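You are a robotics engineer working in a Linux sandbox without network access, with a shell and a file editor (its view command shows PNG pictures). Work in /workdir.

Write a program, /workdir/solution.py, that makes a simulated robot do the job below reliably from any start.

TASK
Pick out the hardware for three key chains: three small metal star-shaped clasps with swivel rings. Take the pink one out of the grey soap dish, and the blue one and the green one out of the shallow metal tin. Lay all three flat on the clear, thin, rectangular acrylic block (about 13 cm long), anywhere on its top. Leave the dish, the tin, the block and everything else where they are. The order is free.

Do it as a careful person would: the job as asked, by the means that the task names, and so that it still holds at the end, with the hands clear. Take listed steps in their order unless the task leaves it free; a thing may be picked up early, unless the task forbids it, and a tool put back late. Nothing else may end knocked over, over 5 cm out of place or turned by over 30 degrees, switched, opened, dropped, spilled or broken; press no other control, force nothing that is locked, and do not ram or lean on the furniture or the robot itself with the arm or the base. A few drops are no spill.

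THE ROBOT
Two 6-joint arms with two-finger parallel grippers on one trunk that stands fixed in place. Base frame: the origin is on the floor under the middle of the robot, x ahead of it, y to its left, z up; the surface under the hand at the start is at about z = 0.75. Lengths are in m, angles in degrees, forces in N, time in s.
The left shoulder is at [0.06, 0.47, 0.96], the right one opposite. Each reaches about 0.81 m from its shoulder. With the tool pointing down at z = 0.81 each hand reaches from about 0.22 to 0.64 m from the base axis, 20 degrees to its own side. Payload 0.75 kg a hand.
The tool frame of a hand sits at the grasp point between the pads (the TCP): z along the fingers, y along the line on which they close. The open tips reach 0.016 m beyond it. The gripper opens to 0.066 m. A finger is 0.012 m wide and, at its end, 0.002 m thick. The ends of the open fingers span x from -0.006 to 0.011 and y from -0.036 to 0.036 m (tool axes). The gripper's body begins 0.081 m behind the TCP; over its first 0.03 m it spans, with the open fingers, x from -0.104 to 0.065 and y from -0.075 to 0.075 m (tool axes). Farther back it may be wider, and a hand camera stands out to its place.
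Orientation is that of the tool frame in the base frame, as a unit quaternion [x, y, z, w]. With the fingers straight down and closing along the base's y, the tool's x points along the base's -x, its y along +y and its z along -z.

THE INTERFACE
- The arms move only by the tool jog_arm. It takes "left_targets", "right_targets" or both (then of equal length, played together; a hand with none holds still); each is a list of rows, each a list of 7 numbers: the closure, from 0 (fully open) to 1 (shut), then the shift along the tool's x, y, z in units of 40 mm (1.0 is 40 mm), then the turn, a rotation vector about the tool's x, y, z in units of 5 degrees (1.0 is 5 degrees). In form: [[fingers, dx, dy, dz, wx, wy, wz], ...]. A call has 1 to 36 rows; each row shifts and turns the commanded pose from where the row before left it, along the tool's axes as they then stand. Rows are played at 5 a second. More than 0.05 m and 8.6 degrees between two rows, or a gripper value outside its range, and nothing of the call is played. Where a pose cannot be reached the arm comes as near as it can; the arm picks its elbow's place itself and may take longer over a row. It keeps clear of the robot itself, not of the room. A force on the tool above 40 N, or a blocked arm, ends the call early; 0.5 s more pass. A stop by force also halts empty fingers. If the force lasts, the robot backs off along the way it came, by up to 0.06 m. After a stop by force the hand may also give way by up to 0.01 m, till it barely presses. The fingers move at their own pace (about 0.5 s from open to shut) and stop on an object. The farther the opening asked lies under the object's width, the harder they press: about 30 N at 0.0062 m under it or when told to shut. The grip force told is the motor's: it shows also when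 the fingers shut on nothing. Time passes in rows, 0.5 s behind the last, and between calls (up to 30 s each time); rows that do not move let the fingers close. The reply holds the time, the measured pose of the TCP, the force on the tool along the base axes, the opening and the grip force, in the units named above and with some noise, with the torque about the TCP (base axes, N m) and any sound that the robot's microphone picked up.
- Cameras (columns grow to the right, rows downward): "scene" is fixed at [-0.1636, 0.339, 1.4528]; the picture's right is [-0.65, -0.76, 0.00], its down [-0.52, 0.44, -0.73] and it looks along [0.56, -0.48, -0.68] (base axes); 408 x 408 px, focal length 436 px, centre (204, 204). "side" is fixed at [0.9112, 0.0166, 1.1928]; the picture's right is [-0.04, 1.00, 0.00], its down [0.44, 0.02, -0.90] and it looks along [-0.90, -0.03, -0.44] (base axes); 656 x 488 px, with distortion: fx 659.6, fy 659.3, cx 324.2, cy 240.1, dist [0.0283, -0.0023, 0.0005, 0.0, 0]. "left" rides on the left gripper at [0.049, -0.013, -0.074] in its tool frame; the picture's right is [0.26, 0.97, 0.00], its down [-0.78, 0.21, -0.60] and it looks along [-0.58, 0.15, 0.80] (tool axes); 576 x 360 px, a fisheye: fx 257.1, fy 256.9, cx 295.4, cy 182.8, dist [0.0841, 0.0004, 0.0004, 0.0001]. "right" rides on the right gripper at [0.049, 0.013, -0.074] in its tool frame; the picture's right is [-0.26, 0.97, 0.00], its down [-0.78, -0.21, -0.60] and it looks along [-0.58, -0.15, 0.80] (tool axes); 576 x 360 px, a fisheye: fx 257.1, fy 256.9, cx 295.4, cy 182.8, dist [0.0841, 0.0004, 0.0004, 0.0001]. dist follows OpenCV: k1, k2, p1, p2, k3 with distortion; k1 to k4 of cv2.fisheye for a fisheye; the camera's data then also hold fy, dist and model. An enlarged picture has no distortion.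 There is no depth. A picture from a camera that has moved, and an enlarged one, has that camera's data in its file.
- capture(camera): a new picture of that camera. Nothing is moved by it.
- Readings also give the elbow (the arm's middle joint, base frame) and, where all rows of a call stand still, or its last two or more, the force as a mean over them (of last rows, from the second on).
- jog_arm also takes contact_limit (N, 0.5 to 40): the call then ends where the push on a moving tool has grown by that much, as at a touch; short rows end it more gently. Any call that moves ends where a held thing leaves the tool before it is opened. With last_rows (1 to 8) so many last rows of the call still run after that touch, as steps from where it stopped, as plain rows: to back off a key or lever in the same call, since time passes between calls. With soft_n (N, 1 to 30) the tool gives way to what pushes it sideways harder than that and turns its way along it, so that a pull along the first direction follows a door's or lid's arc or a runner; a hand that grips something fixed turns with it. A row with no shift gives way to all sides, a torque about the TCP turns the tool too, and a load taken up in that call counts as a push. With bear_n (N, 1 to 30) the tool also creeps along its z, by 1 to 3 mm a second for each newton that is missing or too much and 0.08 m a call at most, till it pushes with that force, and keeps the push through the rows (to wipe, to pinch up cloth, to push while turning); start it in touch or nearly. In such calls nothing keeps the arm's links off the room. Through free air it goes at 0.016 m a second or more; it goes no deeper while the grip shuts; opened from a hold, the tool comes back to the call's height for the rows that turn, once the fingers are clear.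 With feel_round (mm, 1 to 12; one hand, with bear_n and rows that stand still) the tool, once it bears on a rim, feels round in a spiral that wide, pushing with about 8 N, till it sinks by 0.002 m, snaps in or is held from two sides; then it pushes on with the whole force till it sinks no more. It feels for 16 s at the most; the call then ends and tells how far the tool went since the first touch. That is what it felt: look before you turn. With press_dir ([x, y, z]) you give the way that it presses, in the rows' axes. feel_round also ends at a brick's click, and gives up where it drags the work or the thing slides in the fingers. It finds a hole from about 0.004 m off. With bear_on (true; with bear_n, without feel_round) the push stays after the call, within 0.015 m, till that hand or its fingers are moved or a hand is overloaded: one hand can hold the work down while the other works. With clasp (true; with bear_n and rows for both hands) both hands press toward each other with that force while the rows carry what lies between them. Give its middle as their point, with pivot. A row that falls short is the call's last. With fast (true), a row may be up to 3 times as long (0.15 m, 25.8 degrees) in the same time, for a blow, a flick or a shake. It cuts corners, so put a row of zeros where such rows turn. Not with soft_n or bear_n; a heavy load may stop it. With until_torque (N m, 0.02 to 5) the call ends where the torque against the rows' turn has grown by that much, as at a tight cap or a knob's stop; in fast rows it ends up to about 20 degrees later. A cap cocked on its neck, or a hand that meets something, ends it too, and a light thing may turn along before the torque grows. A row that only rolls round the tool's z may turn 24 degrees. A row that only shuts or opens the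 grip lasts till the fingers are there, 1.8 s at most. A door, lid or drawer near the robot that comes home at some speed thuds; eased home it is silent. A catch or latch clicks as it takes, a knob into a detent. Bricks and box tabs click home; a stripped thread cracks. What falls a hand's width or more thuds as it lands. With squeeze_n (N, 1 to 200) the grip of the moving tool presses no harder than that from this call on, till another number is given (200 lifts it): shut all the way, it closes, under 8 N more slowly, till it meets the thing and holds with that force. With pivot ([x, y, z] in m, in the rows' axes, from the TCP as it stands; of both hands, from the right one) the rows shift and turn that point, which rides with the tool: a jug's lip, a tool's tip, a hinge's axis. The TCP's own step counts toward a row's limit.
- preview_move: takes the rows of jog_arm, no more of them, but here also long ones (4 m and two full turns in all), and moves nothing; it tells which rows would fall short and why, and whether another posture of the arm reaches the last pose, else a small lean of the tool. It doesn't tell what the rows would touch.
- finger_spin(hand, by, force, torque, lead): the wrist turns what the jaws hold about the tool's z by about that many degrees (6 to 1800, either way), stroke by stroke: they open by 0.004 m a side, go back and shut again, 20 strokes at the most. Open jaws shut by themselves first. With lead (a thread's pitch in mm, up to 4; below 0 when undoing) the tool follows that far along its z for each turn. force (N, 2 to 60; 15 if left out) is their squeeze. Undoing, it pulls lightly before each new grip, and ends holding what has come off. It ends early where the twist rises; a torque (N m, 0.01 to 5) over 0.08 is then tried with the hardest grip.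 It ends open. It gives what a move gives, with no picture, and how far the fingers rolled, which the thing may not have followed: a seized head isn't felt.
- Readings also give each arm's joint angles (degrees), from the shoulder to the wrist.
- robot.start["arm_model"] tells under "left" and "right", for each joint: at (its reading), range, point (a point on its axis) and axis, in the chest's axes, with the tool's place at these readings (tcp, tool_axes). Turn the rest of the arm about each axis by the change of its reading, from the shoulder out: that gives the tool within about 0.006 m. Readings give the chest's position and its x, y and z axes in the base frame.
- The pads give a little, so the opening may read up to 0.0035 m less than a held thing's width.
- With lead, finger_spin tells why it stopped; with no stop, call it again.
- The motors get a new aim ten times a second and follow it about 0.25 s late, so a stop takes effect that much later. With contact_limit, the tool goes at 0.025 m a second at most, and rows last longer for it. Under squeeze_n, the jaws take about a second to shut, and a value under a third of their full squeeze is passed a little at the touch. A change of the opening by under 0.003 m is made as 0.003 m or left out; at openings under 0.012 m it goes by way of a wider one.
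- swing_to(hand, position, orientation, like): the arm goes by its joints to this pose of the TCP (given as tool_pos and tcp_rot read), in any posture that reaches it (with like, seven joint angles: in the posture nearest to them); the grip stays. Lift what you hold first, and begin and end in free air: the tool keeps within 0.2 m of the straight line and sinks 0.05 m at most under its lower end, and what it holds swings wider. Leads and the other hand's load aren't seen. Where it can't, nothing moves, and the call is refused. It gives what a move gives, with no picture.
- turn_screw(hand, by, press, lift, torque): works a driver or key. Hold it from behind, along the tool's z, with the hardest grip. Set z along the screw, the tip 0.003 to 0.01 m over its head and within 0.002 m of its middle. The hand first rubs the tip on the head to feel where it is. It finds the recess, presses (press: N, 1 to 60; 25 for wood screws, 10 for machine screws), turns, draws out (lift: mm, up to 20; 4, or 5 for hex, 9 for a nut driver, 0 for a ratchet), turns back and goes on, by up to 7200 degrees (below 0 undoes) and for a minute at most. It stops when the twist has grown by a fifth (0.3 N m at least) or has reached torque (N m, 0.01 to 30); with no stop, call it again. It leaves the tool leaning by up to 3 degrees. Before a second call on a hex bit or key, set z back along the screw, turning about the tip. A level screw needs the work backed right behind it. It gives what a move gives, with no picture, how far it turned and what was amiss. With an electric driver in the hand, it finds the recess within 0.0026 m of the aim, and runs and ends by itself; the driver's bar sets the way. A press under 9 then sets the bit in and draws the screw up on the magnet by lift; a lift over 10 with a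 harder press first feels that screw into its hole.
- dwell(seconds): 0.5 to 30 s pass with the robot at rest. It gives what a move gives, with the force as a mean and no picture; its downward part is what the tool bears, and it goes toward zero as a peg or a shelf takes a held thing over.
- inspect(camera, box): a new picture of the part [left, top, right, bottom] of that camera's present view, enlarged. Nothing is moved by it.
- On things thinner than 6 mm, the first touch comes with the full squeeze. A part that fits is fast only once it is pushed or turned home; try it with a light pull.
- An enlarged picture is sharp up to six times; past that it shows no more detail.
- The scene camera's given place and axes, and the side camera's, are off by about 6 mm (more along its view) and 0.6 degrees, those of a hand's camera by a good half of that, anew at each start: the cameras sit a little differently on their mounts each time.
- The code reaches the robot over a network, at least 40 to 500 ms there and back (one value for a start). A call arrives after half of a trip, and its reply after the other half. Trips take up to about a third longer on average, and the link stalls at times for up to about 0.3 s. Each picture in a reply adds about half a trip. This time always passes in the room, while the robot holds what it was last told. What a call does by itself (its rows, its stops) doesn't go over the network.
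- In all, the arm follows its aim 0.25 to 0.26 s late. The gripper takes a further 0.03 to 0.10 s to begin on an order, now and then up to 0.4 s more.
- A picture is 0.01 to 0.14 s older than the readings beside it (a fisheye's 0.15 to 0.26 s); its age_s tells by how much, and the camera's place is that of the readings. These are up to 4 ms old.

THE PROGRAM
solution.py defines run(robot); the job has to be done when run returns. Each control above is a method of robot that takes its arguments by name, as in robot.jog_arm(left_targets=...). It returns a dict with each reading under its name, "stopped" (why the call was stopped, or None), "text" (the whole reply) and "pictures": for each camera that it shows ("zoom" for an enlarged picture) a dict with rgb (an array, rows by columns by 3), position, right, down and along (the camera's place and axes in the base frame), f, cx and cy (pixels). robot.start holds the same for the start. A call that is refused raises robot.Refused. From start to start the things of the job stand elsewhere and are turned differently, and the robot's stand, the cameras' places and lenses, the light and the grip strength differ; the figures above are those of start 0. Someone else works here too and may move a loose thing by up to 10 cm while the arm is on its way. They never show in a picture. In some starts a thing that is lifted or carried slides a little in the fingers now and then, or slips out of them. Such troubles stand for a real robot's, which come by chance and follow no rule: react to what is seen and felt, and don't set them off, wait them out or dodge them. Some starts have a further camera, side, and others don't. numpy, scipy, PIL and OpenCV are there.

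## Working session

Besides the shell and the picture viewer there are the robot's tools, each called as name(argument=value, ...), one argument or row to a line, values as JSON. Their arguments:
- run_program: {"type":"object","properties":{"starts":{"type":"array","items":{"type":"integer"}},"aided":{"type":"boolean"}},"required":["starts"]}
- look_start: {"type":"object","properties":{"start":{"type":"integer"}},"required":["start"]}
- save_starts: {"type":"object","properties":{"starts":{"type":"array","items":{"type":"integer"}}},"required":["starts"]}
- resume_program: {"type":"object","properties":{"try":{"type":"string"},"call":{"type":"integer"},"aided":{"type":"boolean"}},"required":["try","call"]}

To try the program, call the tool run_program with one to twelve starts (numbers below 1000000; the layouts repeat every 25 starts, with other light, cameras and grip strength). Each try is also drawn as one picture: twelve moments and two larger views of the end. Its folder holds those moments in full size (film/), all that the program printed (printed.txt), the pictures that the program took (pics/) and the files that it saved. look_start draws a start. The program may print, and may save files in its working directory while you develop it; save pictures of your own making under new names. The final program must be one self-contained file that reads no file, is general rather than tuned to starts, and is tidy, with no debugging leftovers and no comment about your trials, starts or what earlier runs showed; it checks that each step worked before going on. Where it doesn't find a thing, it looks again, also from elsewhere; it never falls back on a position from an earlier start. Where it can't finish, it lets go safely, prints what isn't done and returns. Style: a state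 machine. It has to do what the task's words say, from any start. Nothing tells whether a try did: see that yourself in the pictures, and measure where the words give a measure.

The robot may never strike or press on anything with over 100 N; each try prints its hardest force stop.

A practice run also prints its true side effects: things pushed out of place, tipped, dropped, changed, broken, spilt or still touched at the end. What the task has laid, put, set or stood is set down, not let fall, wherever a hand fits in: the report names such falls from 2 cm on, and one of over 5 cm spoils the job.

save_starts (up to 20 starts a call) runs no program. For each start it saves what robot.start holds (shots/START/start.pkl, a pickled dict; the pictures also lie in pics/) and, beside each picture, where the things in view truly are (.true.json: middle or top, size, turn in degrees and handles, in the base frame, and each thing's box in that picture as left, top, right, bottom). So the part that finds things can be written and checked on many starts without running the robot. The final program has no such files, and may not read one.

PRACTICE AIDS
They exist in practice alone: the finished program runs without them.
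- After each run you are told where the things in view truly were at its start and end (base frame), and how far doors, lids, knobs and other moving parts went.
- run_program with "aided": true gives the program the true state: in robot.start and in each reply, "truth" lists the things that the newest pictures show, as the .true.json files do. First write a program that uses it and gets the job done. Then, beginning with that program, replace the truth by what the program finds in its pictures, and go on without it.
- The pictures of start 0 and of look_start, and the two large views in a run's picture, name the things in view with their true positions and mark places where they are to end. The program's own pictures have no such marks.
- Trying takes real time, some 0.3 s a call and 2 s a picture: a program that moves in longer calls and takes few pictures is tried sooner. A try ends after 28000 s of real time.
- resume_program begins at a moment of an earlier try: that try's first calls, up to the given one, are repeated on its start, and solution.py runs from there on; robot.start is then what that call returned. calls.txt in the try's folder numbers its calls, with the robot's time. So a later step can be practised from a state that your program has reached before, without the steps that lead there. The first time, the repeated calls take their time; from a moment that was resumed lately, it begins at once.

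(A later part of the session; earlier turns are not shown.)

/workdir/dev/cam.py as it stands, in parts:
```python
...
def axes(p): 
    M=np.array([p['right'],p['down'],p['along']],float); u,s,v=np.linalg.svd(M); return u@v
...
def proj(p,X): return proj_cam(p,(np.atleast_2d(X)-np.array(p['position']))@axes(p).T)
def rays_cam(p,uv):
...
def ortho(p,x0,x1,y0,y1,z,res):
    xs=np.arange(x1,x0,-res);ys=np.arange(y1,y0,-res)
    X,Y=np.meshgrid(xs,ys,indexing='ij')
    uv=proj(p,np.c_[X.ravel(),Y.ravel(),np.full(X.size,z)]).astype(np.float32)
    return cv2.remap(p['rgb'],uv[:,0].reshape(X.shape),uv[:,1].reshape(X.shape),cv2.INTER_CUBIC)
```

View /workdir/dev/a.png

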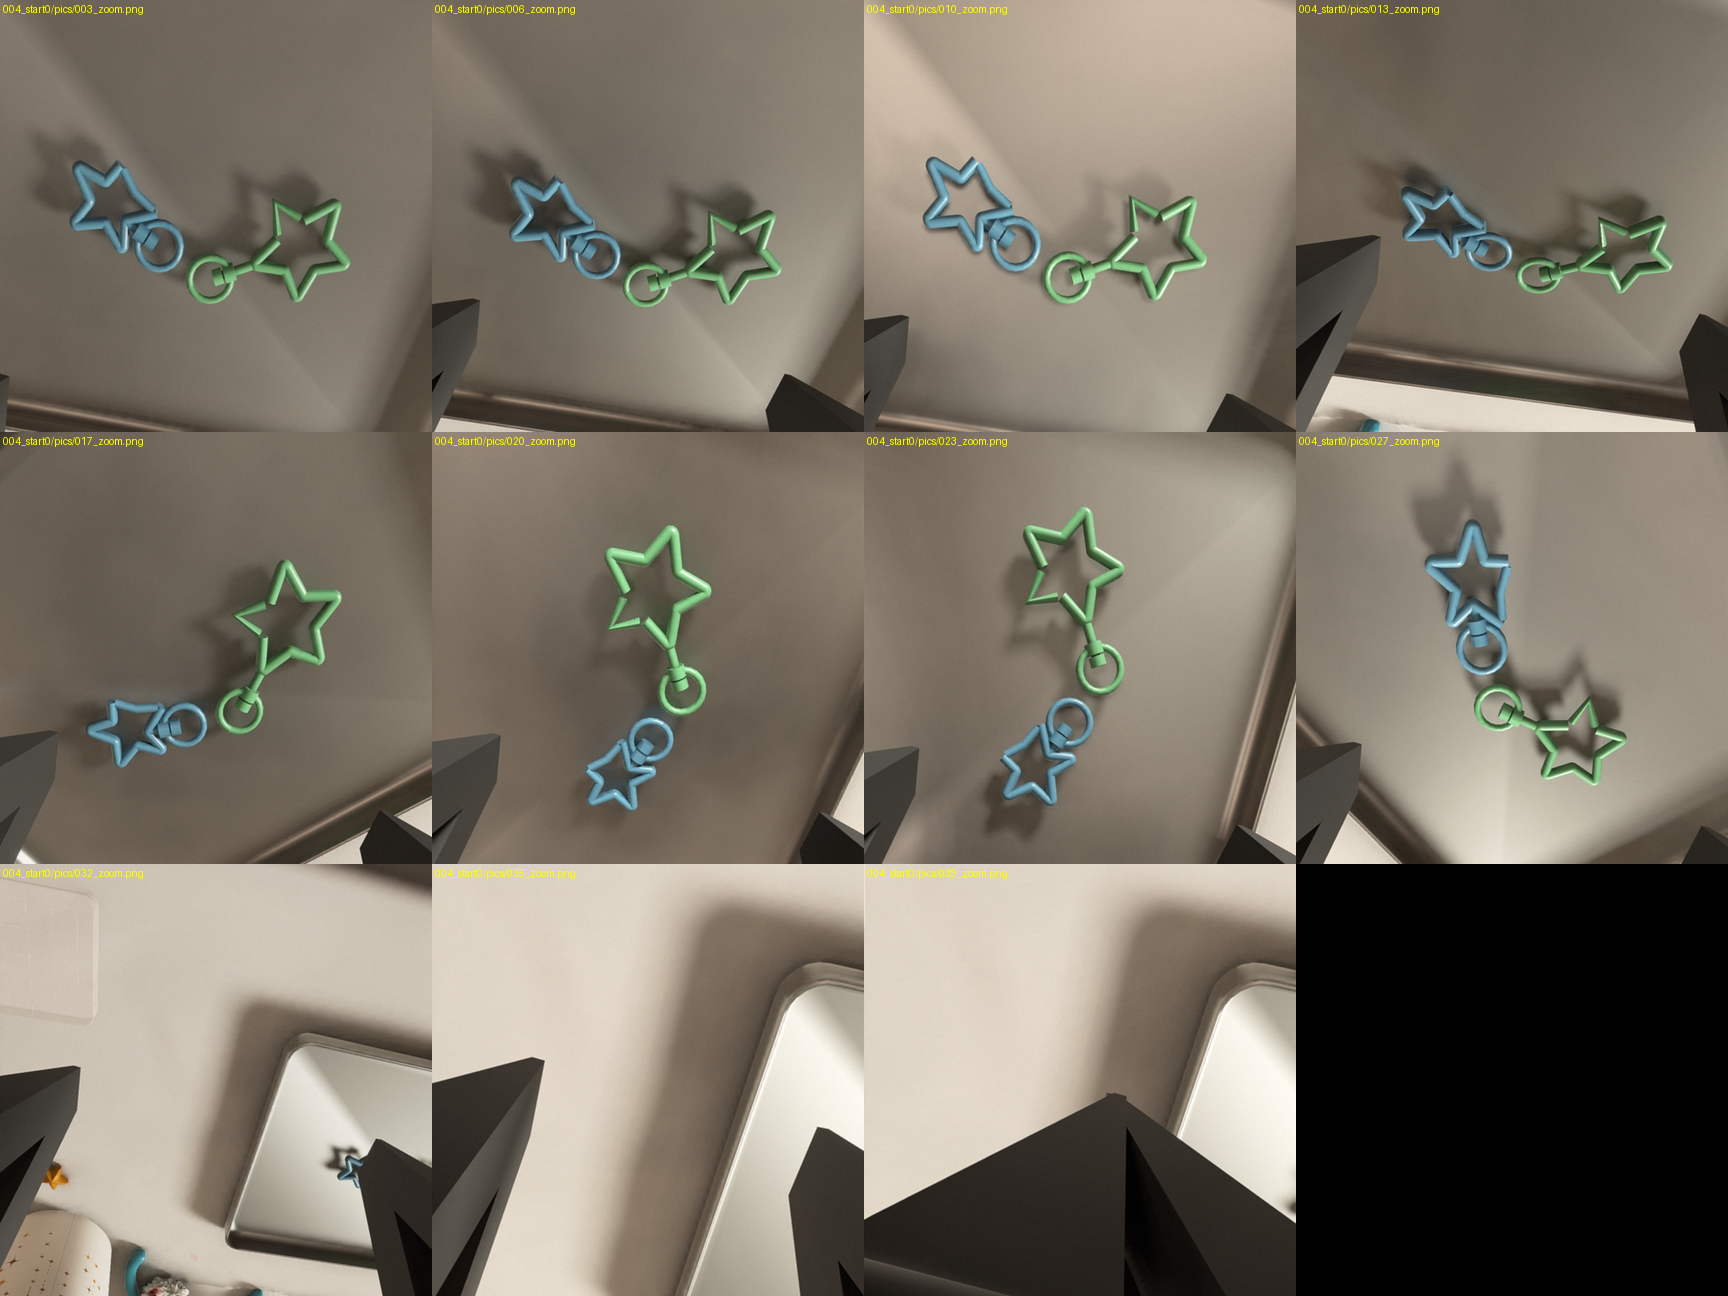

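View /workdir/dev/b.png

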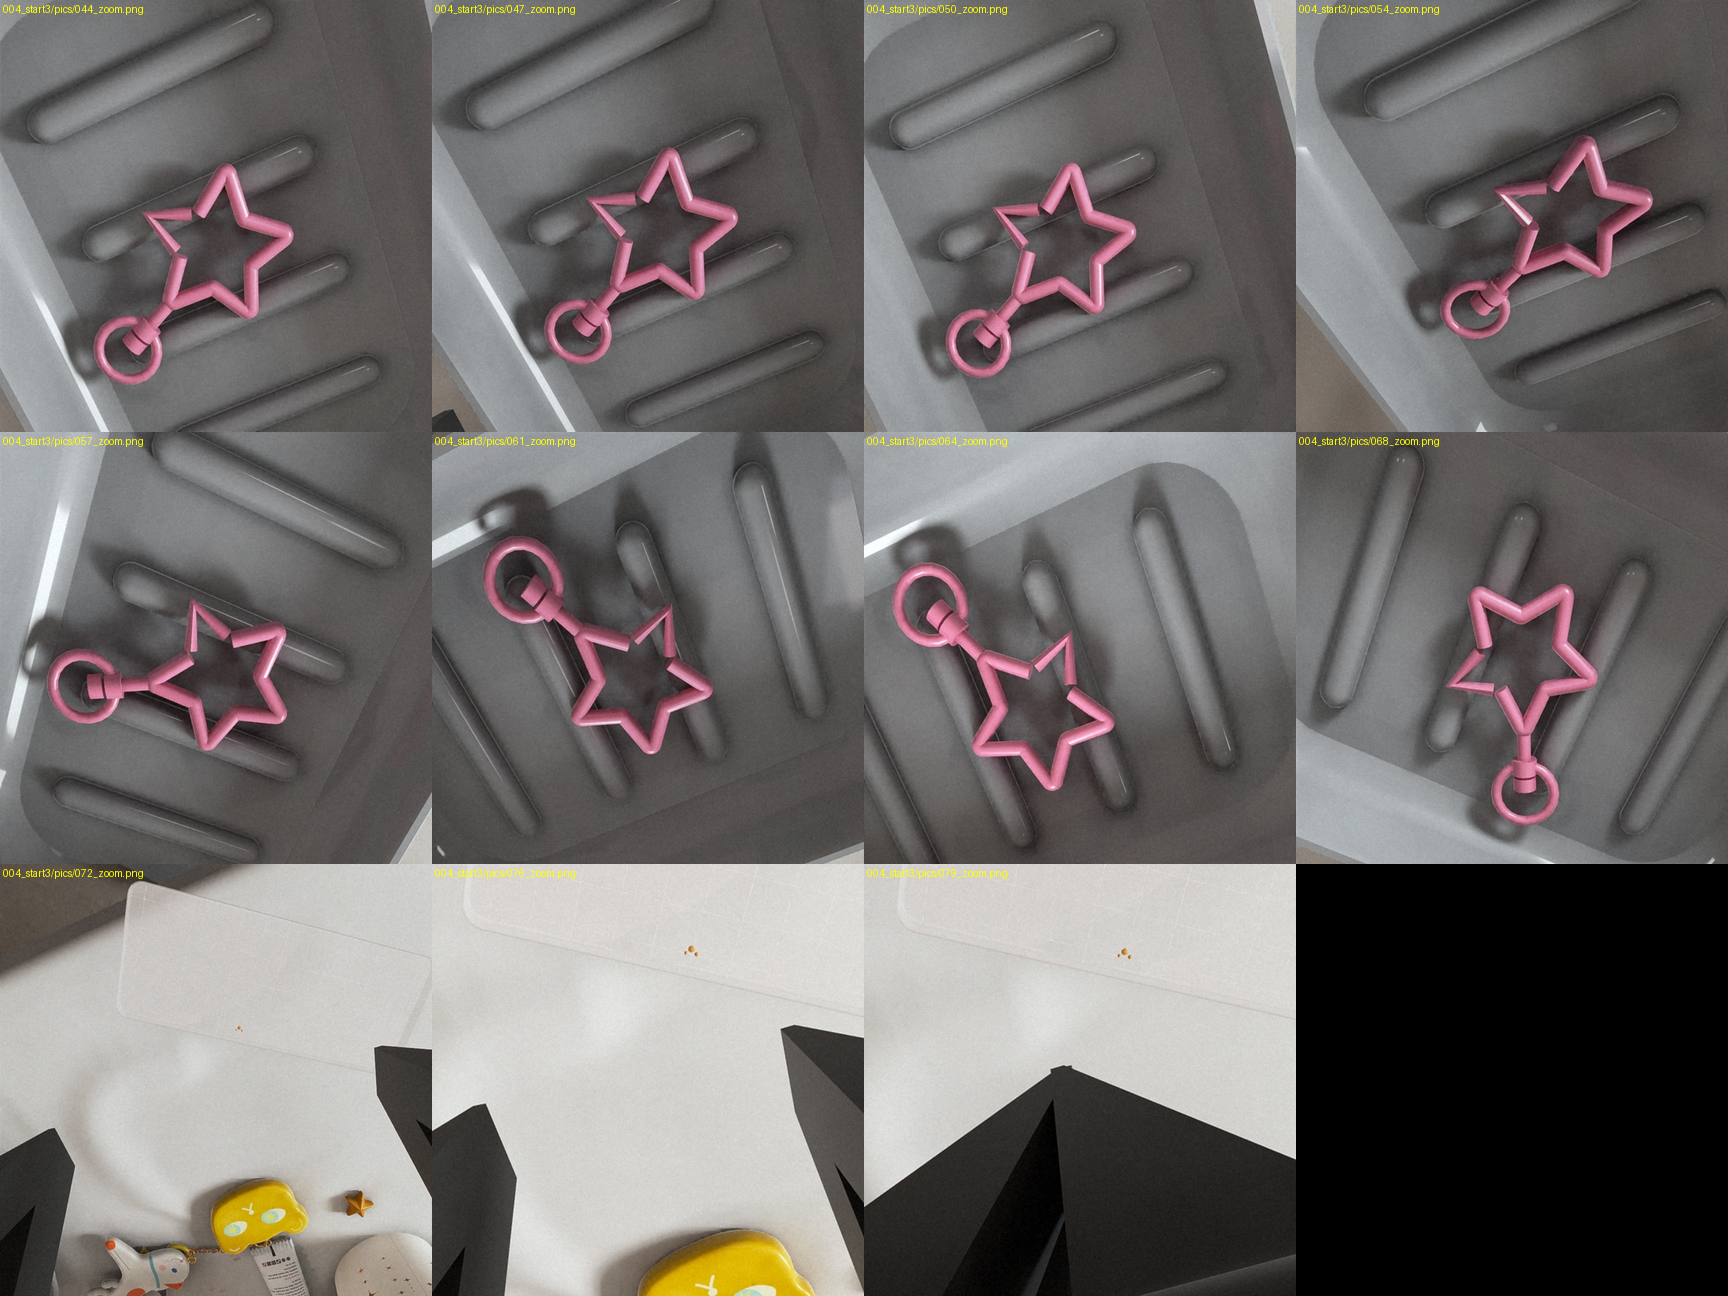

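```bash
cd /workdir; cat > dev/star.py <<'E'
import sys; sys.path.insert(0,'/workdir/dev')
from cam import *
from scipy.optimize import least_squares
from scipy.ndimage import map_coordinates, gaussian_filter1d
def pol(r,a): return np.array([r*np.cos(np.radians(a)),r*np.sin(np.radians(a)),0])
SH={'big':dict(ro=.0135,ri=.0068,rc=.0255,rr=.0056),'small':dict(ro=.0115,ri=.0055,rc=.0135,rr=.0056)}
def samples(kind,sh):
    P=[];T=[];W=[];G=[]
    off=0 if kind=='big' else 36
    V=[pol(sh['ro'] if i%2==0 else sh['ri'],off+36*i)+sh.get(f'd{i}',0) for i in range(10)]
    skip=(7,8) if kind=='big' else (0,1)
    for i in range(10):
        if i in skip: continue
        a,b=V[i],V[(i+1)%10]
        for t in np.linspace(0.3,0.7,5):
            P.append(a+(b-a)*t);T.append((b-a)/np.linalg.norm(b-a));W.append(.0012);G.append(i)
    for a in range(-120,121,15):
        P.append(pol(sh['rc'],0)+pol(sh['rr'],a));T.append(pol(1,a+90));W.append(.0009);G.append(10)
    return np.array(P),np.array(T),np.array(W),np.array(G)
def tint(rgb,col):
    x=cv2.GaussianBlur(rgb.astype(np.float32),(0,0),0.8)+12
    l=np.log(x); l=l-l.mean(2,keepdims=True); l-=np.median(l.reshape(-1,3),0)
    r,g,b=l[...,0],l[...,1],l[...,2]
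    if col=='pink': return np.minimum(r-g,(b-g)*2.5+0.1)
    if col=='green': return np.minimum(g-r,(g-b)*1.3)
    return np.minimum(b-r,(b-g)*4+0.05)
def coarse(p,t,kind,sh,c,z,half=0.06,res=0.0005):
    q=dict(p,rgb=np.clip(t/0.25,0,1).astype(np.float32))
    o=ortho(q,c[0]-half,c[0]+half,c[1]-half,c[1]+half,z,res)
    P,T,W,G=samples(kind,sh);best=(-1,)
    n=70
    for a in range(0,360,6):
      for sc in (0.93,1,1.07):
        Q=Rot.from_euler('z',a,degrees=True).apply(P)*sc
        tm=np.zeros((2*n+1,2*n+1),np.float32)
        for k in Q: cv2.circle(tm,(int(round(n-k[1]/res)),int(round(n-k[0]/res))),3,1,-1)
        m=cv2.matchTemplate(cv2.copyMakeBorder(o,n,n,n,n,0),tm/tm.sum(),cv2.TM_CCORR)
        _,v,_,loc=cv2.minMaxLoc(m)
        if v>best[0]: best=(v,a,sc,loc)
    v,a,sc,loc=best
    X=np.array([c[0]+half-loc[1]*res,c[1]+half-loc[0]*res,z]);o_=np.array(p['position'])
    return Rot.from_euler('z',a,degrees=True),o_+(X-o_)/sc,v
def measure(p,t,R,c,S,reach):
    P,T,W,G=S
    X=R.apply(P)+c;u=proj(p,X);d=proj(p,X+R.apply(T)*1e-4)-u;d/=np.linalg.norm(d,axis=1)[:,None];n=np.c_[-d[:,1],d[:,0]]
    Xc=(X-p['position'])@axes(p).T; k=p['f']/Xc[:,2]
    out=np.full((len(P),2),np.nan);wd=np.full(len(P),np.nan)
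    for i in range(len(P)):
        w=W[i]*k[i];L=1.4*w+reach*k[i]+2;s=np.arange(-L,L,0.25)
        pr=np.mean([map_coordinates(t,[u[i,1]+s*n[i,1]+e*d[i,1],u[i,0]+s*n[i,0]+e*d[i,0]],order=1) for e in(-1,0,1)],0)
        g=np.gradient(gaussian_filter1d(np.clip(pr,-.05,.32),3))
        D=s[None,:]-s[:,None];M=np.where((D>1.3*w)&(D<2.8*w),np.minimum(g[:,None],-g[None,:])+.3*(g[:,None]-g[None,:]),-1)
        a,b=np.unravel_index(M.argmax(),M.shape)
        if M[a,b]>0.004: out[i]=u[i]+n[i]*(s[a]+s[b])/2; wd[i]=(s[b]-s[a])/k[i]
    return out,n,wd
def refine(p,t,R,c,S,prior=8):
    for it,reach in enumerate((.002,.0012,.0008,.0006)):
        m,n,wd=measure(p,t,R,c,S,reach);ok=~np.isnan(m[:,0])
        def res(x):
            R2=Rot.from_rotvec(x[:3])*R
            return np.r_[((proj(p,R2.apply(S[0][ok])+c+x[3:])-m[ok])*n[ok]).sum(1),R2.apply([0,0,1])[:2]/np.radians(prior if it else 2)*0.5]
        r=least_squares(res,np.zeros(6),loss='cauchy',f_scale=(2,1,.7,.7)[it],x_scale=[1,1,1,.02,.02,.05])
        R=Rot.from_rotvec(r.x[:3])*R;c=c+r.x[3:]
    return R,c,m,n,ok,wd,np.sqrt(np.mean(r.fun[:-2]**2))
if __name__=='__main__':
  TR={'pink':[.338,-.219,.761],'green':[.37,.196,.756],'blue':[.371,.146,.756]}
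  obs=[]
  for run in sys.argv[1:]:
    L=pickle.load(open(run+'/log.pkl','rb'))
    for h in('left','right'):
      Z=[(r['pictures']['zoom'],L[i-2][1]) for i,(tag,r) in enumerate(L) if tag=='zoom_'+h][:8]
      for j,(p,mv) in enumerate(Z):
        for col in (('blue','green') if h=='left' else ('pink',)):
            kind='small' if col=='blue' else 'big'
            t=tint(p['rgb'],col)
            R,c,v=coarse(p,t,kind,SH[kind],TR[col],TR[col][2])
            R,c,m,n,ok,wd,rms=refine(p,t,R,c,samples(kind,SH[kind]))
            print(run[-7:],j,col,round(v,2),ok.sum(),'rms',round(rms,2),'pos err',np.round((c-TR[col])*1000,1),'rot',np.round(R.as_euler('zyx',degrees=True),1),'w',np.round(np.nanmedian(wd[:40])*1000,2),np.round(np.nanmedian(wd[40:])*1000,2))
            obs.append(dict(run=run,j=j,col=col,kind=kind,p={k:v for k,v in p.items() if k!='rgb'},R=R,c=c,m=m,n=n,ok=ok,mv={k:v for k,v in mv.items() if k not in('pictures',)}))
  pickle.dump(obs,open('/workdir/dev/obs.pkl','wb'))
E
time python3 dev/star.py runs/004_start0 runs/004_start3
```

```text
_start0 0 blue 0.85 51 rms 2.85 pos err [-3.7  0.6 12.7] rot [59.1 14.9 -0. ] w 3.08 2.17
_start0 0 green 0.77 57 rms 1.29 pos err [-1.  -0.6 -8.3] rot [-57.4   0.5  -4.1] w 2.89 2.1
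_start0 1 blue 0.87 50 rms 2.95 pos err [-1.3  3.5 10.8] rot [55.8 21.5 -2.2] w 3.23 2.14
_start0 1 green 0.79 57 rms 1.18 pos err [ 1.1  2.2 -6.6] rot [-57.    0.2  -3.2] w 2.82 2.01
_start0 2 blue 0.82 53 rms 3.07 pos err [1.5 0.  8.1] rot [ 59.  -26.5  -2.1] w 2.91 2.11
_start0 2 green 0.74 57 rms 1.15 pos err [ 0.4 -2.5 -0.6] rot [-56.6   8.6  12.8] w 2.78 2.16
_start0 3 blue 0.89 51 rms 2.38 pos err [-2.9  7.9  5.3] rot [61.   6.2  1.7] w 3.33 2.06
_start0 3 green 0.86 57 rms 1.57 pos err [ 2.9  7.4 -5.9] rot [-55.4   1.3  -1. ] w 2.95 2.07
_start0 4 blue 0.93 47 rms 1.74 pos err [-0.4  1.6  6.9] rot [58.3  9.9 -5.2] w 3.33 2.35
_start0 4 green 0.81 57 rms 1.39 pos err [ 2.2 -2.3 -9.2] rot [-57.2  -1.   -5.2] w 3.03 2.26
_start0 5 blue 0.96 44 rms 1.95 pos err [-0.7 -1.8  3.2] rot [57.6 13.3 -9.4] w 3.33 2.51
_start0 5 green 0.83 56 rms 1.89 pos err [-1.6 -5.1 -3.6] rot [-56.9  -1.    1.9] w 2.89 2.33
_start0 6 blue 0.83 55 rms 2.92 pos err [-3.8 -1.1  5.9] rot [56.8 26.4  4.1] w 2.86 2.15
_start0 6 green 0.74 57 rms 1.35 pos err [-4.4 -2.6 -7.8] rot [-56.3   7.1   2.6] w 2.81 1.97
_start0 7 blue 0.83 53 rms 3.22 pos err [-3.2  2.7  8.6] rot [59.6 18.4  7.1] w 3.07 2.05
_start0 7 green 0.75 57 rms 1.21 pos err [-3.3  3.5 -4.9] rot [-56.    2.1  -1.4] w 2.43 1.85
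_start0 0 pink 0.91 57 rms 1.76 pos err [-4.2  1.   4.7] rot [-70.8  -1.9   2.8] w 3.32 2.33
_start0 1 pink 0.92 57 rms 1.77 pos err [-2.2 -0.3  5. ] rot [-71.1  -2.1   2.1] w 3.31 2.25
_start0 2 pink 0.9 57 rms 1.91 pos err [-0.4  3.3  8.3] rot [-70.9   0.9   3.1] w 3.15 2.35
_start0 3 pink 0.95 57 rms 1.87 pos err [-0.9 -6.1  2. ] rot [-71.8  -0.8   1. ] w 3.34 2.15
_start0 4 pink 0.92 57 rms 1.19 pos err [-1.7 -1.2  3. ] rot [-71.3  -5.2   2. ] w 3.33 2.28
_start0 5 pink 0.92 57 rms 1.72 pos err [-2.  -1.7  4.1] rot [-70.7   0.    6.4] w 3.26 2.29
_start0 6 pink 0.92 57 rms 0.67 pos err [-5.1 -1.8  4.6] rot [-70.7  -2.5   3.5] w 3.24 2.27
_start0 7 pink 0.92 57 rms 1.9 pos err [-1.6  0.9  6.4] rot [-71.1  -0.2   3.2] w 3.33 2.22
_start3 0 blue 0.84 52 rms 3.33 pos err [-5.6 -5.1 16.3] rot [54.1 11.6  1.8] w 2.95 2.13
_start3 0 green 0.81 57 rms 1.29 pos err [-0.5 -8.1  4. ] rot [-58.9   3.7   7.2] w 2.66 2.03
_start3 1 blue 0.86 52 rms 3.36 pos err [-5.5 -4.2 13.1] rot [54.4 10.4  2.4] w 3.14 2.12
_start3 1 green 0.83 57 rms 1.12 pos err [-0.4 -6.8  2.9] rot [-58.9   0.9   5.1] w 2.58 1.97
_start3 2 blue 0.8 50 rms 2.79 pos err [-0.7 -4.4 10.2] rot [ 55.3 -24.7  -6.2] w 2.84 1.96
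_start3 2 green 0.8 57 rms 1.36 pos err [ 1.2 -7.2  3.2] rot [-60.7   6.3  15.4] w 2.66 2.09
_start3 3 blue 0.9 50 rms 2.34 pos err [-10.8  -4.2  11.1] rot [55.8  4.4  2.5] w 3.32 1.99
_start3 3 green 0.87 57 rms 1.6 pos err [-1.1 -6.   0.5] rot [-61.3  -0.5  -1.8] w 2.82 2.01
_start3 4 blue 0.91 49 rms 2.19 pos err [-7.3 -1.7 11.4] rot [53.6  8.2 -4.5] w 3.27 2.23
_start3 4 green 0.87 57 rms 1.27 pos err [-1.6 -5.6 -3. ] rot [-61.5  -3.6  -3.5] w 2.95 2.25
_start3 5 blue 0.95 43 rms 2.27 pos err [-6.6 -6.9 -4.2] rot [57.4 -5.8 -4.5] w 3.33 2.48
_start3 5 green 0.86 56 rms 1.53 pos err [-4.1 -2.9  2.2] rot [-61.2  -1.6   1.7] w 2.86 2.26
_start3 6 blue 0.83 54 rms 2.96 pos err [-8.  -2.3 12.3] rot [54.1 19.8  2.4] w 2.81 2.09
_start3 6 green 0.76 56 rms 1.27 pos err [-4.8 -4.4 -0.5] rot [-59.8   2.4  11.9] w 2.45 2.02
_start3 7 blue 0.82 52 rms 3.64 pos err [-1.8 -5.2 13.7] rot [54.9 12.4  6.3] w 2.89 2.07
_start3 7 green 0.81 57 rms 1.18 pos err [ 2.7 -5.2  0.3] rot [-58.5  -2.   11.7] w 2.25 1.89
_start3 0 pink 0.85 57 rms 2.01 pos err [ 4.8 -6.9 -2.3] rot [-57.5  -5.7  -0.1] w 3.17 2.24
_start3 1 pink 0.86 57 rms 1.98 pos err [ 1.6 -4.2 -1.8] rot [-57.1  -5.8  -0.1] w 3.19 2.27
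_start3 2 pink 0.87 57 rms 1.84 pos err [  1.6 -10.4  -3.7] rot [-58.2  -2.4   0.6] w 3.18 2.34
_start3 3 pink 0.93 57 rms 1.1 pos err [0.5 5.2 1.8] rot [-56.6  -4.4  -0.9] w 3.33 2.11
_start3 4 pink 0.89 57 rms 1.19 pos err [ 4.  -4.3 -1.8] rot [-57.2  -6.2  -0.2] w 3.33 2.25
_start3 5 pink 0.86 57 rms 1.57 pos err [ 5.  -4.1 -2.3] rot [-57.7  -7.5  -1.8] w 3.24 2.29
_start3 6 pink 0.86 57 rms 1.62 pos err [11.4 -1.   4.6] rot [-57.6  -5.2   1.2] w 3.14 2.29
_start3 7 pink 0.88 57 rms 1.51 pos err [ 3.1 -3.9 -0.8] rot [-57.5  -2.5  -0.9] w 3.12 2.23
real	0m17.242s
user	0m17.069s
sys	0m0.256s
```

```bash
cd /workdir; cat > dev/shapefit.py <<'E'
import sys; sys.path.insert(0,'/workdir/dev')
from star import *
obs=pickle.load(open('dev/obs.pkl','rb'))
Ls={}
def pic(o):
    if o['run'] not in Ls: Ls[o['run']]=pickle.load(open(o['run']+'/log.pkl','rb'))
    h='right' if o['col']=='pink' else 'left'
    return [r['pictures']['zoom'] for tag,r in Ls[o['run']] if tag=='zoom_'+h][o['j']]
tiles=[]
for col in ('pink','green','blue'):
    O=[o for o in obs if o['col']==col];kind=O[0]['kind'];sh=dict(SH[kind])
    for o in O: o['t']=tint(pic(o)['rgb'],col)
    for it,reach in enumerate((.002,.0015,.001,.0007)):
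        S=list(samples(kind,sh));S[2]=np.where(S[3]<10,.0015,.0011)
        for o in O:
            o['m'],o['n'],o['wd']=measure(o['p'],o['t'],o['R'],o['c'],S,reach);o['ok']=~np.isnan(o['m'][:,0])
        def mk(x): return dict(sh,ri=x[0],rc=x[1],rr=x[2])
        def res(x):
            P=samples(kind,mk(x))[0];out=[]
            for i,o in enumerate(O):
                y=x[3+6*i:9+6*i];R=Rot.from_rotvec(y[:3])*o['R'];ok=o['ok']
                out.append(((proj(o['p'],R.apply(P[ok])+o['c']+y[3:])-o['m'][ok])*o['n'][ok]).sum(1))
                out.append(R.apply([0,0,1])[:2]/np.radians(8)*.5)
            return np.concatenate(out)
        x0=np.r_[sh['ri'],sh['rc'],sh['rr'],np.zeros(6*len(O))]
        r=least_squares(res,x0,loss='cauchy',f_scale=1.5 if it<2 else .7,x_scale='jac',max_nfev=30)
        sh=mk(r.x)
        for i,o in enumerate(O):
            y=r.x[3+6*i:9+6*i];o['R']=Rot.from_rotvec(y[:3])*o['R'];o['c']=o['c']+y[3:]
        print(col,{k:round(v*1000,2) for k,v in sh.items()},'rms',np.sqrt(np.mean(r.fun**2)))
    TR={'pink':[.338,-.219,.761],'green':[.37,.196,.756],'blue':[.371,.146,.756]}
    for o in O: print('  ',o['run'][-1],o['j'],np.round((o['c']-TR[col])*1000,1),np.round(o['R'].as_euler('zyx',degrees=True),1),np.round(np.nanmedian(o['wd'][:40])*1000,2))
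    o=O[2];p=pic(o);g=np.arange(-0.018,0.036,0.0001);gy=np.arange(0.02,-0.02,-0.0001);X,Y=np.meshgrid(g,gy)
    uv=proj(p,o['R'].apply(np.c_[X.ravel(),Y.ravel(),0*X.ravel()])+o['c']).astype(np.float32)
    im=cv2.remap(p['rgb'],uv[:,0].reshape(X.shape),uv[:,1].reshape(X.shape),cv2.INTER_CUBIC)
    for k in samples(kind,sh)[0]: cv2.circle(im,(int((k[0]+.018)*1e4),int((.02-k[1])*1e4)),2,(255,255,0),-1)
    tiles.append(im)
cv2.imwrite('dev/a.png',np.hstack(tiles)[...,::-1])
E
time python3 dev/shapefit.py
```

```text
pink {'ro': 13.5, 'ri': np.float64(7.55), 'rc': np.float64(26.94), 'rr': np.float64(5.95)} rms 2.4493250554059527
pink {'ro': 13.5, 'ri': np.float64(6.98), 'rc': np.float64(25.65), 'rr': np.float64(5.68)} rms 1.7295306388336331
pink {'ro': 13.5, 'ri': np.float64(7.04), 'rc': np.float64(25.73), 'rr': np.float64(5.68)} rms 2.2419080177187682
pink {'ro': 13.5, 'ri': np.float64(7.01), 'rc': np.float64(25.66), 'rr': np.float64(5.67)} rms 1.9135272840736457
   0 0 [-3.7  0.9  2. ] [-71.   -1.8   1.3] 3.38
   0 1 [-1.6 -0.5  2.9] [-71.4  -2.2   0.7] 3.38
   0 2 [-0.5  3.3  6.1] [-70.7  -1.1   1.8] 3.23
   0 3 [ 0.1 -6.3  0.6] [-72.1  -0.7   0.7] 3.61
   0 4 [-1.6 -0.9  2.7] [-71.7  -1.5   0. ] 3.47
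   0 5 [-1.9 -1.3  2.8] [-71.3  -0.5   1. ] 3.29
   0 6 [-5. -2.  2.] [-70.7  -3.3   1.8] 3.32
   0 7 [-1.4  0.3  3.7] [-71.1   0.    1.9] 3.41
   3 0 [ 5.4 -7.1 -5.1] [-57.8  -6.5  -1.5] 3.25
   3 1 [ 2.2 -4.4 -3.7] [-57.4  -6.   -1.2] 3.25
   3 2 [  1.5 -10.6  -6. ] [-58.   -3.4  -0.9] 3.24
   3 3 [ 2.2  5.1 -0.8] [-57.4  -4.7  -2.5] 3.51
   3 4 [ 4.3 -4.1 -2.9] [-57.7  -4.8  -2.4] 3.4
   3 5 [ 4.9 -3.8 -2.6] [-57.2  -4.7  -0.9] 3.26
   3 6 [11.8 -1.3  2.4] [-57.7  -5.7  -0.3] 3.19
   3 7 [ 3.4 -4.5 -3.4] [-57.5  -3.1  -2. ] 3.22
green {'ro': 13.5, 'ri': np.float64(6.69), 'rc': np.float64(24.89), 'rr': np.float64(5.59)} rms 2.062828787548547
green {'ro': 13.5, 'ri': np.float64(6.61), 'rc': np.float64(24.65), 'rr': np.float64(5.54)} rms 1.4631286082379333
green {'ro': 13.5, 'ri': np.float64(6.77), 'rc': np.float64(25.01), 'rr': np.float64(5.59)} rms 1.4147476180589116
green {'ro': 13.5, 'ri': np.float64(6.73), 'rc': np.float64(24.87), 'rr': np.float64(5.56)} rms 1.3317152263850307
   0 0 [-2.  -1.5 -3.9] [-56.5   2.8  -4.5] 2.85
   0 1 [ 0.2  1.2 -3.5] [-56.6   1.7  -4.2] 2.78
   0 2 [ 0.4 -2.7  0.5] [-56.4  10.8   5.3] 2.82
   0 3 [ 1.1  6.3 -3.3] [-54.9   2.4  -1.3] 2.89
   0 4 [ 1.1 -2.4 -5.5] [-56.6   1.5  -5.8] 2.96
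   0 5 [-1.6 -5.  -2.7] [-56.8  -0.1  -1.4] 2.89
   0 6 [-4.5 -3.5 -5.1] [-55.6  12.2   0.9] 2.79
   0 7 [-3.4  2.4 -2.7] [-55.5   3.6  -0.8] 2.33
   3 0 [-0.8 -8.4  5.1] [-59.3   7.1   0.9] 2.62
   3 1 [-0.9 -7.3  4.4] [-59.8   2.6   0. ] 2.46
   3 2 [ 1.3 -7.2  3.4] [-60.5   8.    7.5] 2.7
   3 3 [-2.6 -6.6  2.5] [-60.9   0.2  -2.2] 2.82
   3 4 [-2.3 -5.7 -0.2] [-61.5  -0.3  -6.2] 2.91
   3 5 [-4.1 -2.9  2.8] [-61.1  -2.2  -0.8] 2.86
   3 6 [-5.1 -4.7  0.9] [-60.1   3.9   2.2] 2.66
   3 7 [ 2.3 -6.1  2.9] [-59.3  -2.4   7.1] 2.25
blue {'ro': 11.5, 'ri': np.float64(7.04), 'rc': np.float64(19.87), 'rr': np.float64(6.98)} rms 4.258069747096867
blue {'ro': 11.5, 'ri': np.float64(5.28), 'rc': np.float64(17.21), 'rr': np.float64(5.96)} rms 1.3026388958767066
blue {'ro': 11.5, 'ri': np.float64(6.04), 'rc': np.float64(17.98), 'rr': np.float64(6.26)} rms 1.6164890351052066
blue {'ro': 11.5, 'ri': np.float64(5.57), 'rc': np.float64(17.19), 'rr': np.float64(5.94)} rms 1.2962772501357438
   0 0 [ 0.5 -1.7 -9.3] [ 60.    9.9 -11. ] 3.45
   0 1 [ 3.4  1.  -8.6] [60.2  7.4 -8.2] 3.53
   0 2 [ 1.  -1.9 -3.5] [ 62.1  18.2 -14.9] 3.26
   0 3 [  8.2   6.3 -10. ] [60.5  2.4 -4.3] 3.92
   0 4 [  5.5  -6.5 -14.9] [ 59.4   0.6 -12. ] 4.14
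   0 5 [  0.7 -12.9 -17.3] [62.2 -5.9 -7.4] 4.14
   0 6 [ -3.3  -2.9 -11.4] [ 61.2  14.8 -11. ] 3.36
   0 7 [-1.7  3.6 -6.2] [61.6 12.7 -6.4] 3.45
   3 0 [-1.3 -8.  -4.6] [ 55.5   9.1 -11. ] 3.41
   3 1 [-1.2 -7.1 -3.1] [55.4  6.9 -8.3] 3.4
   3 2 [-2.1 -7.9 -8.4] [ 58.6 -13.    3.2] 3.14
   3 3 [-0.4 -7.9 -4. ] [55.1  0.3 -4.3] 3.92
   3 4 [ -2.3 -10.2 -10.3] [ 55.   -1.8 -12. ] 3.89
   3 5 [ -6.2 -10.4 -11.1] [57.8 -7.7 -6.2] 3.92
   3 6 [-7.5 -4.2 -4.2] [56.8 15.3 -9.9] 3.24
   3 7 [ 0.2 -5.3 -0.8] [57.  11.3 -6.9] 3.25
real	0m32.051s
user	0m52.413s
sys	0m0.295s
```

View /workdir/dev/a.png

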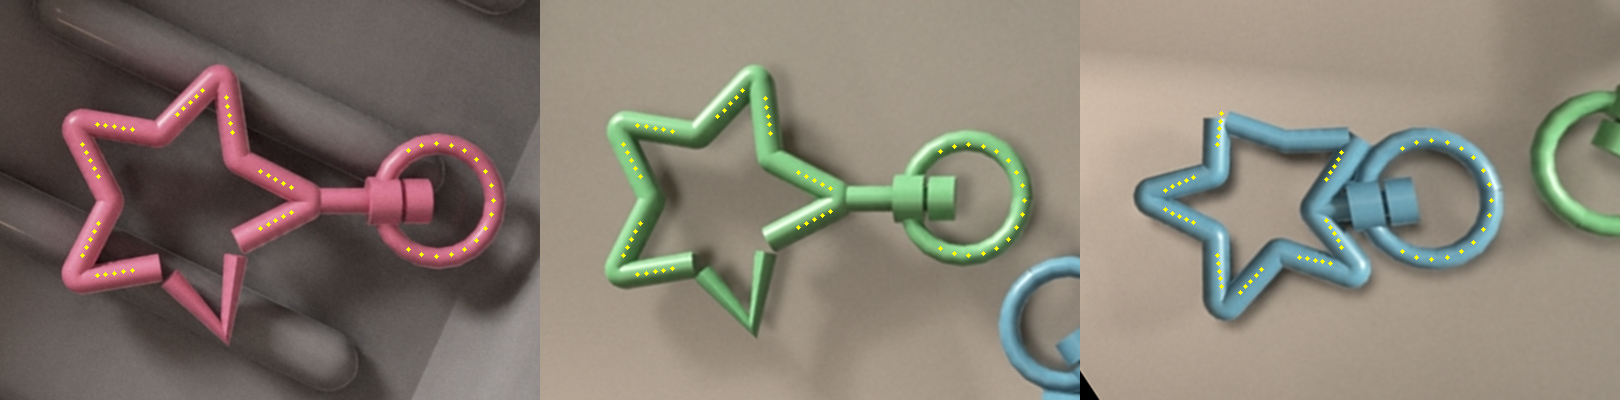

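```bash
cd /workdir; cat > dev/fing.py <<'E'
import sys; sys.path.insert(0,'/workdir/dev')
from cam import *
tiles=[]
for run in ('runs/004_start0','runs/004_start3'):
    L=pickle.load(open(run+'/log.pkl','rb'))
    for h in('left','right'):
        Z=[(r['pictures']['zoom'],L[i-2][1]) for i,(tag,r) in enumerate(L) if tag=='zoom_'+h][8:]
        for p,mv in Z[:2]:
            R=Rot.from_quat(mv[h+'_tcp_rot']);t=np.array(mv[h+'_tool_pos']);w=mv[h+'_width']
            im=np.clip(255*(p['rgb']/255.)**.6,0,255).astype(np.uint8).copy()
            g=cv2.GaussianBlur(p['rgb'].mean(2),(0,0),.8)
            m=(g<120).astype(np.uint8)
            cs,_=cv2.findContours(m,cv2.RETR_EXTERNAL,cv2.CHAIN_APPROX_NONE)
            for c in cs:
                if cv2.contourArea(c)<3000: continue
                a=cv2.approxPolyDP(c,1.3,True)[:,0]
                for q in a:
                    if q.min()>2 and q.max()<573:
                        d=R.inv().apply(rays_cam(p,q)@axes(p))[0];o=R.inv().apply(p['position']-t)
                        X=o+d*(0.016-o[2])/d[2]
                        if abs(X[0])<.016 and abs(abs(X[1])-w/2)<.008: print(run[-1],h,w,q,np.round(X[:2]*1000,2)); cv2.circle(im,tuple(int(v) for v in q),3,(255,0,0),1)
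            for sx in(-1,1):
                for sy in(-1,1):
                    u=proj(p,t+R.apply([.006*sx,w/2*sy,.016]))[0];cv2.circle(im,(int(u[0]),int(u[1])),3,(0,255,0),-1)
            tiles.append(im[150:450])
cv2.imwrite('dev/a.png',np.vstack([np.hstack(tiles[i:i+2]) for i in range(0,8,2)])[...,::-1])
E
python3 dev/fing.py
```

```text
0 left 0.0659 [517 372] [ 5.35 36.8 ]
0 left 0.0659 [502 366] [ 5.76 33.89]
0 left 0.0659 [491 386] [ 1.73 33.85]
0 left 0.0659 [479 394] [-0.26 32.59]
0 left 0.0659 [475 394] [-0.43 31.93]
0 left 0.0659 [466 388] [ 0.29 29.95]
0 left 0.0659 [469 385] [ 0.97 30.19]
0 left 0.0659 [474 386] [ 1.   31.09]
0 left 0.0659 [476 383] [ 1.63 31.16]
0 left 0.0659 [469 378] [ 2.24 29.61]
0 left 0.0659 [463 381] [ 1.44 28.89]
0 left 0.0659 [455 381] [ 1.09 27.6 ]
0 left 0.0659 [447 378] [ 1.29 26.07]
0 left 0.0659 [444 379] [ 0.98 25.66]
0 left 0.0659 [445 390] [-1.   26.69]
0 left 0.0659 [435 399] [-3.13 25.77]
0 left 0.0659 [435 402] [-3.7  26.01]
0 left 0.0659 [439 405] [-4.1  26.91]
0 left 0.0659 [448 406] [-3.89 28.49]
0 left 0.0659 [453 409] [-4.25 29.58]
0 left 0.0659 [450 414] [-5.36 29.5 ]
0 left 0.0659 [451 419] [-6.3 30.1]
0 left 0.0659 [465 409] [-3.72 31.58]
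0 left 0.0659 [463 400] [-2.09 30.47]
0 left 0.0659 [465 394] [-0.87 30.29]
0 left 0.0659 [468 393] [-0.55 30.7 ]
0 left 0.0659 [482 400] [-1.25 33.61]
0 left 0.0659 [481 402] [-1.67 33.62]
0 left 0.0659 [477 402] [-1.85 32.96]
0 left 0.0659 [469 398] [-1.44 31.29]
0 left 0.0659 [470 408] [-3.3  32.32]
0 left 0.0659 [457 419] [-6.03 31.11]
0 left 0.0659 [473 418] [-5.12 33.72]
0 left 0.0659 [474 412] [-3.9  33.34]
0 left 0.0659 [477 415] [-4.35 34.12]
0 left 0.0659 [ 92 269] [  5.33 -32.61]
0 left 0.0659 [102 326] [ -3.79 -30.36]
0 left 0.0659 [106 271] [  5.55 -30.57]
0 left 0.033 [514 351] [ 5.73 18.18]
0 left 0.033 [476 439] [-3.62 18.14]
0 left 0.033 [531 355] [ 5.74 19.75]
0 left 0.033 [146 261] [  5.83 -14.1 ]
0 left 0.033 [130 258] [  5.76 -15.42]
0 left 0.033 [129 364] [ -4.02 -13.75]
0 left 0.033 [149 264] [  5.64 -13.81]
0 left 0.033 [357 519] [-15.09  10.29]
0 left 0.033 [356 514] [-14.55  10.03]
0 left 0.033 [357 513] [-14.41  10.08]
0 left 0.033 [358 515] [-14.61  10.25]
0 left 0.033 [361 507] [-13.63  10.25]
0 left 0.033 [360 503] [-13.21  10.02]
0 left 0.033 [363 501] [-12.91  10.23]
0 left 0.033 [362 502] [-13.05  10.17]
0 left 0.033 [361 499] [-12.74   9.98]
0 left 0.033 [365 496] [-12.31  10.24]
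0 left 0.033 [365 486] [-11.2   9.9]
0 left 0.033 [367 481] [-10.61   9.92]
0 left 0.033 [370 481] [-10.54  10.19]
0 left 0.033 [371 479] [-10.3   10.21]
0 left 0.033 [369 474] [-9.8   9.86]
0 left 0.033 [373 466] [-8.85  9.96]
0 left 0.033 [374 470] [-9.26 10.18]
0 left 0.033 [375 465] [-8.7 10.1]
0 left 0.033 [374 466] [-8.83 10.05]
0 left 0.033 [373 463] [-8.53  9.86]
0 left 0.033 [376 457] [-7.83  9.93]
0 left 0.033 [377 460] [-8.12 10.11]
0 left 0.033 [378 458] [-7.88 10.14]
0 left 0.033 [376 454] [-7.51  9.83]
0 left 0.033 [384 433] [-5.14  9.85]
0 left 0.033 [386 422] [-3.98  9.67]
0 left 0.033 [394 404] [-2.    9.79]
0 left 0.033 [395 396] [-1.19  9.62]
0 left 0.033 [413 341] [4.42 9.44]
0 left 0.033 [444 254] [12.66  9.37]
0 right 0.0659 [156 453] [-14.56 -28.55]
0 right 0.0659 [135 453] [-13.59 -32.24]
0 right 0.0659 [115 450] [-12.03 -35.48]
0 right 0.0659 [102 442] [ -9.75 -36.98]
0 right 0.0659 [ 93 439] [ -8.72 -38.25]
0 right 0.0659 [ 91 437] [ -8.22 -38.4 ]
0 right 0.0659 [ 94 417] [ -4.34 -36.01]
0 right 0.0659 [ 93 413] [ -3.51 -35.81]
0 right 0.0659 [ 66 365] [  6.45 -35.95]
0 right 0.0659 [ 58 366] [  6.61 -37.32]
0 right 0.0659 [505 254] [ 7.26 34.97]
0 right 0.0659 [509 318] [-3.39 34.98]
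0 right 0.0659 [522 251] [ 7.09 37.41]
0 right 0.033 [168 531] [-15.14 -15.83]
0 right 0.033 [174 514] [-13.34 -14.63]
0 right 0.033 [188 499] [-12.  -12.8]
0 right 0.033 [216 485] [-11.12  -9.77]
0 right 0.033 [185 444] [ -6.01 -11.17]
0 right 0.033 [148 456] [ -6.4  -14.88]
0 right 0.033 [136 462] [ -6.75 -16.17]
0 right 0.033 [128 469] [ -7.3  -17.14]
0 right 0.033 [118 483] [ -8.56 -18.58]
0 right 0.033 [115 507] [-11.12 -19.8 ]
0 right 0.033 [108 519] [-12.3  -20.94]
0 right 0.033 [102 525] [-12.83 -21.74]
0 right 0.033 [101 504] [-10.45 -20.97]
0 right 0.033 [107 440] [ -3.78 -17.93]
0 right 0.033 [ 65 342] [  6.61 -17.97]
0 right 0.033 [ 62 341] [  6.76 -18.18]
0 right 0.033 [ 49 344] [  6.78 -19.37]
0 right 0.033 [487 232] [ 7.28 18.78]
0 right 0.033 [471 237] [ 7.19 17.46]
0 right 0.033 [470 240] [ 6.95 17.33]
0 right 0.033 [490 351] [-3.58 17.31]
3 left 0.0659 [491 360] [ 7.18 32.59]
3 left 0.0659 [482 359] [ 6.98 31.09]
3 left 0.0659 [457 408] [-3.02 31.11]
3 left 0.0659 [456 413] [-4.03 31.37]
3 left 0.0659 [459 417] [-4.68 32.22]
3 left 0.0659 [460 430] [-7.23 33.55]
3 left 0.0659 [447 432] [-8.23 31.51]
3 left 0.0659 [443 427] [-7.39 30.39]
3 left 0.0659 [444 422] [-6.34 30.13]
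3 left 0.0659 [434 418] [-5.99 28.1 ]
3 left 0.0659 [432 419] [-6.28 27.85]
3 left 0.0659 [433 427] [-7.84 28.69]
3 left 0.0659 [422 436] [-10.19  27.56]
3 left 0.0659 [436 436] [-9.55 29.97]
3 left 0.0659 [435 432] [-8.77 29.45]
3 left 0.0659 [441 431] [-8.3  30.39]
3 left 0.0659 [443 433] [-8.62 30.91]
3 left 0.0659 [441 441] [-10.36  31.27]
3 left 0.0659 [442 446] [-11.37  31.89]
3 left 0.0659 [448 436] [-9.   32.03]
3 left 0.0659 [461 436] [-8.41 34.27]
3 left 0.0659 [459 440] [-9.33 34.29]
3 left 0.0659 [462 442] [-9.61 35.  ]
3 left 0.0659 [465 457] [-12.65  36.95]
3 left 0.0659 [460 459] [-13.32  36.26]
3 left 0.0659 [464 459] [-13.13  36.97]
3 left 0.0659 [468 466] [-14.47  38.37]
3 left 0.0659 [ 42 249] [  7.42 -38.82]
3 left 0.0659 [ 48 311] [ -2.43 -37.6 ]
3 left 0.0659 [ 50 252] [  7.26 -37.67]
3 left 0.033 [464 332] [ 7.3  13.58]
3 left 0.033 [425 429] [-2.86 13.53]
3 left 0.033 [481 335] [ 7.41 15.09]
3 left 0.033 [ 50 227] [  7.65 -21.97]
3 left 0.033 [ 48 341] [ -2.7 -20.7]
3 left 0.033 [ 64 238] [  7.   -20.74]
3 left 0.033 [ 64 231] [  7.6  -20.83]
3 right 0.0659 [ 99 401] [ -1.47 -34.21]
3 right 0.0659 [ 73 353] [  8.22 -34.28]
3 right 0.0659 [ 65 353] [  8.55 -35.53]
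3 right 0.0659 [502 244] [ 8.71 34.12]
3 right 0.0659 [499 246] [ 8.52 33.68]
3 right 0.0659 [503 308] [-1.63 33.65]
3 right 0.0659 [511 242] [ 8.67 35.4 ]
3 right 0.033 [ 71 320] [  8.33 -17.66]
3 right 0.033 [ 52 324] [  8.39 -19.36]
3 right 0.033 [112 418] [ -1.79 -17.63]
3 right 0.033 [470 218] [ 8.66 16.69]
3 right 0.033 [465 221] [ 8.51 16.26]
3 right 0.033 [484 329] [-1.5 16.2]
3 right 0.033 [487 215] [ 8.56 18.06]
```

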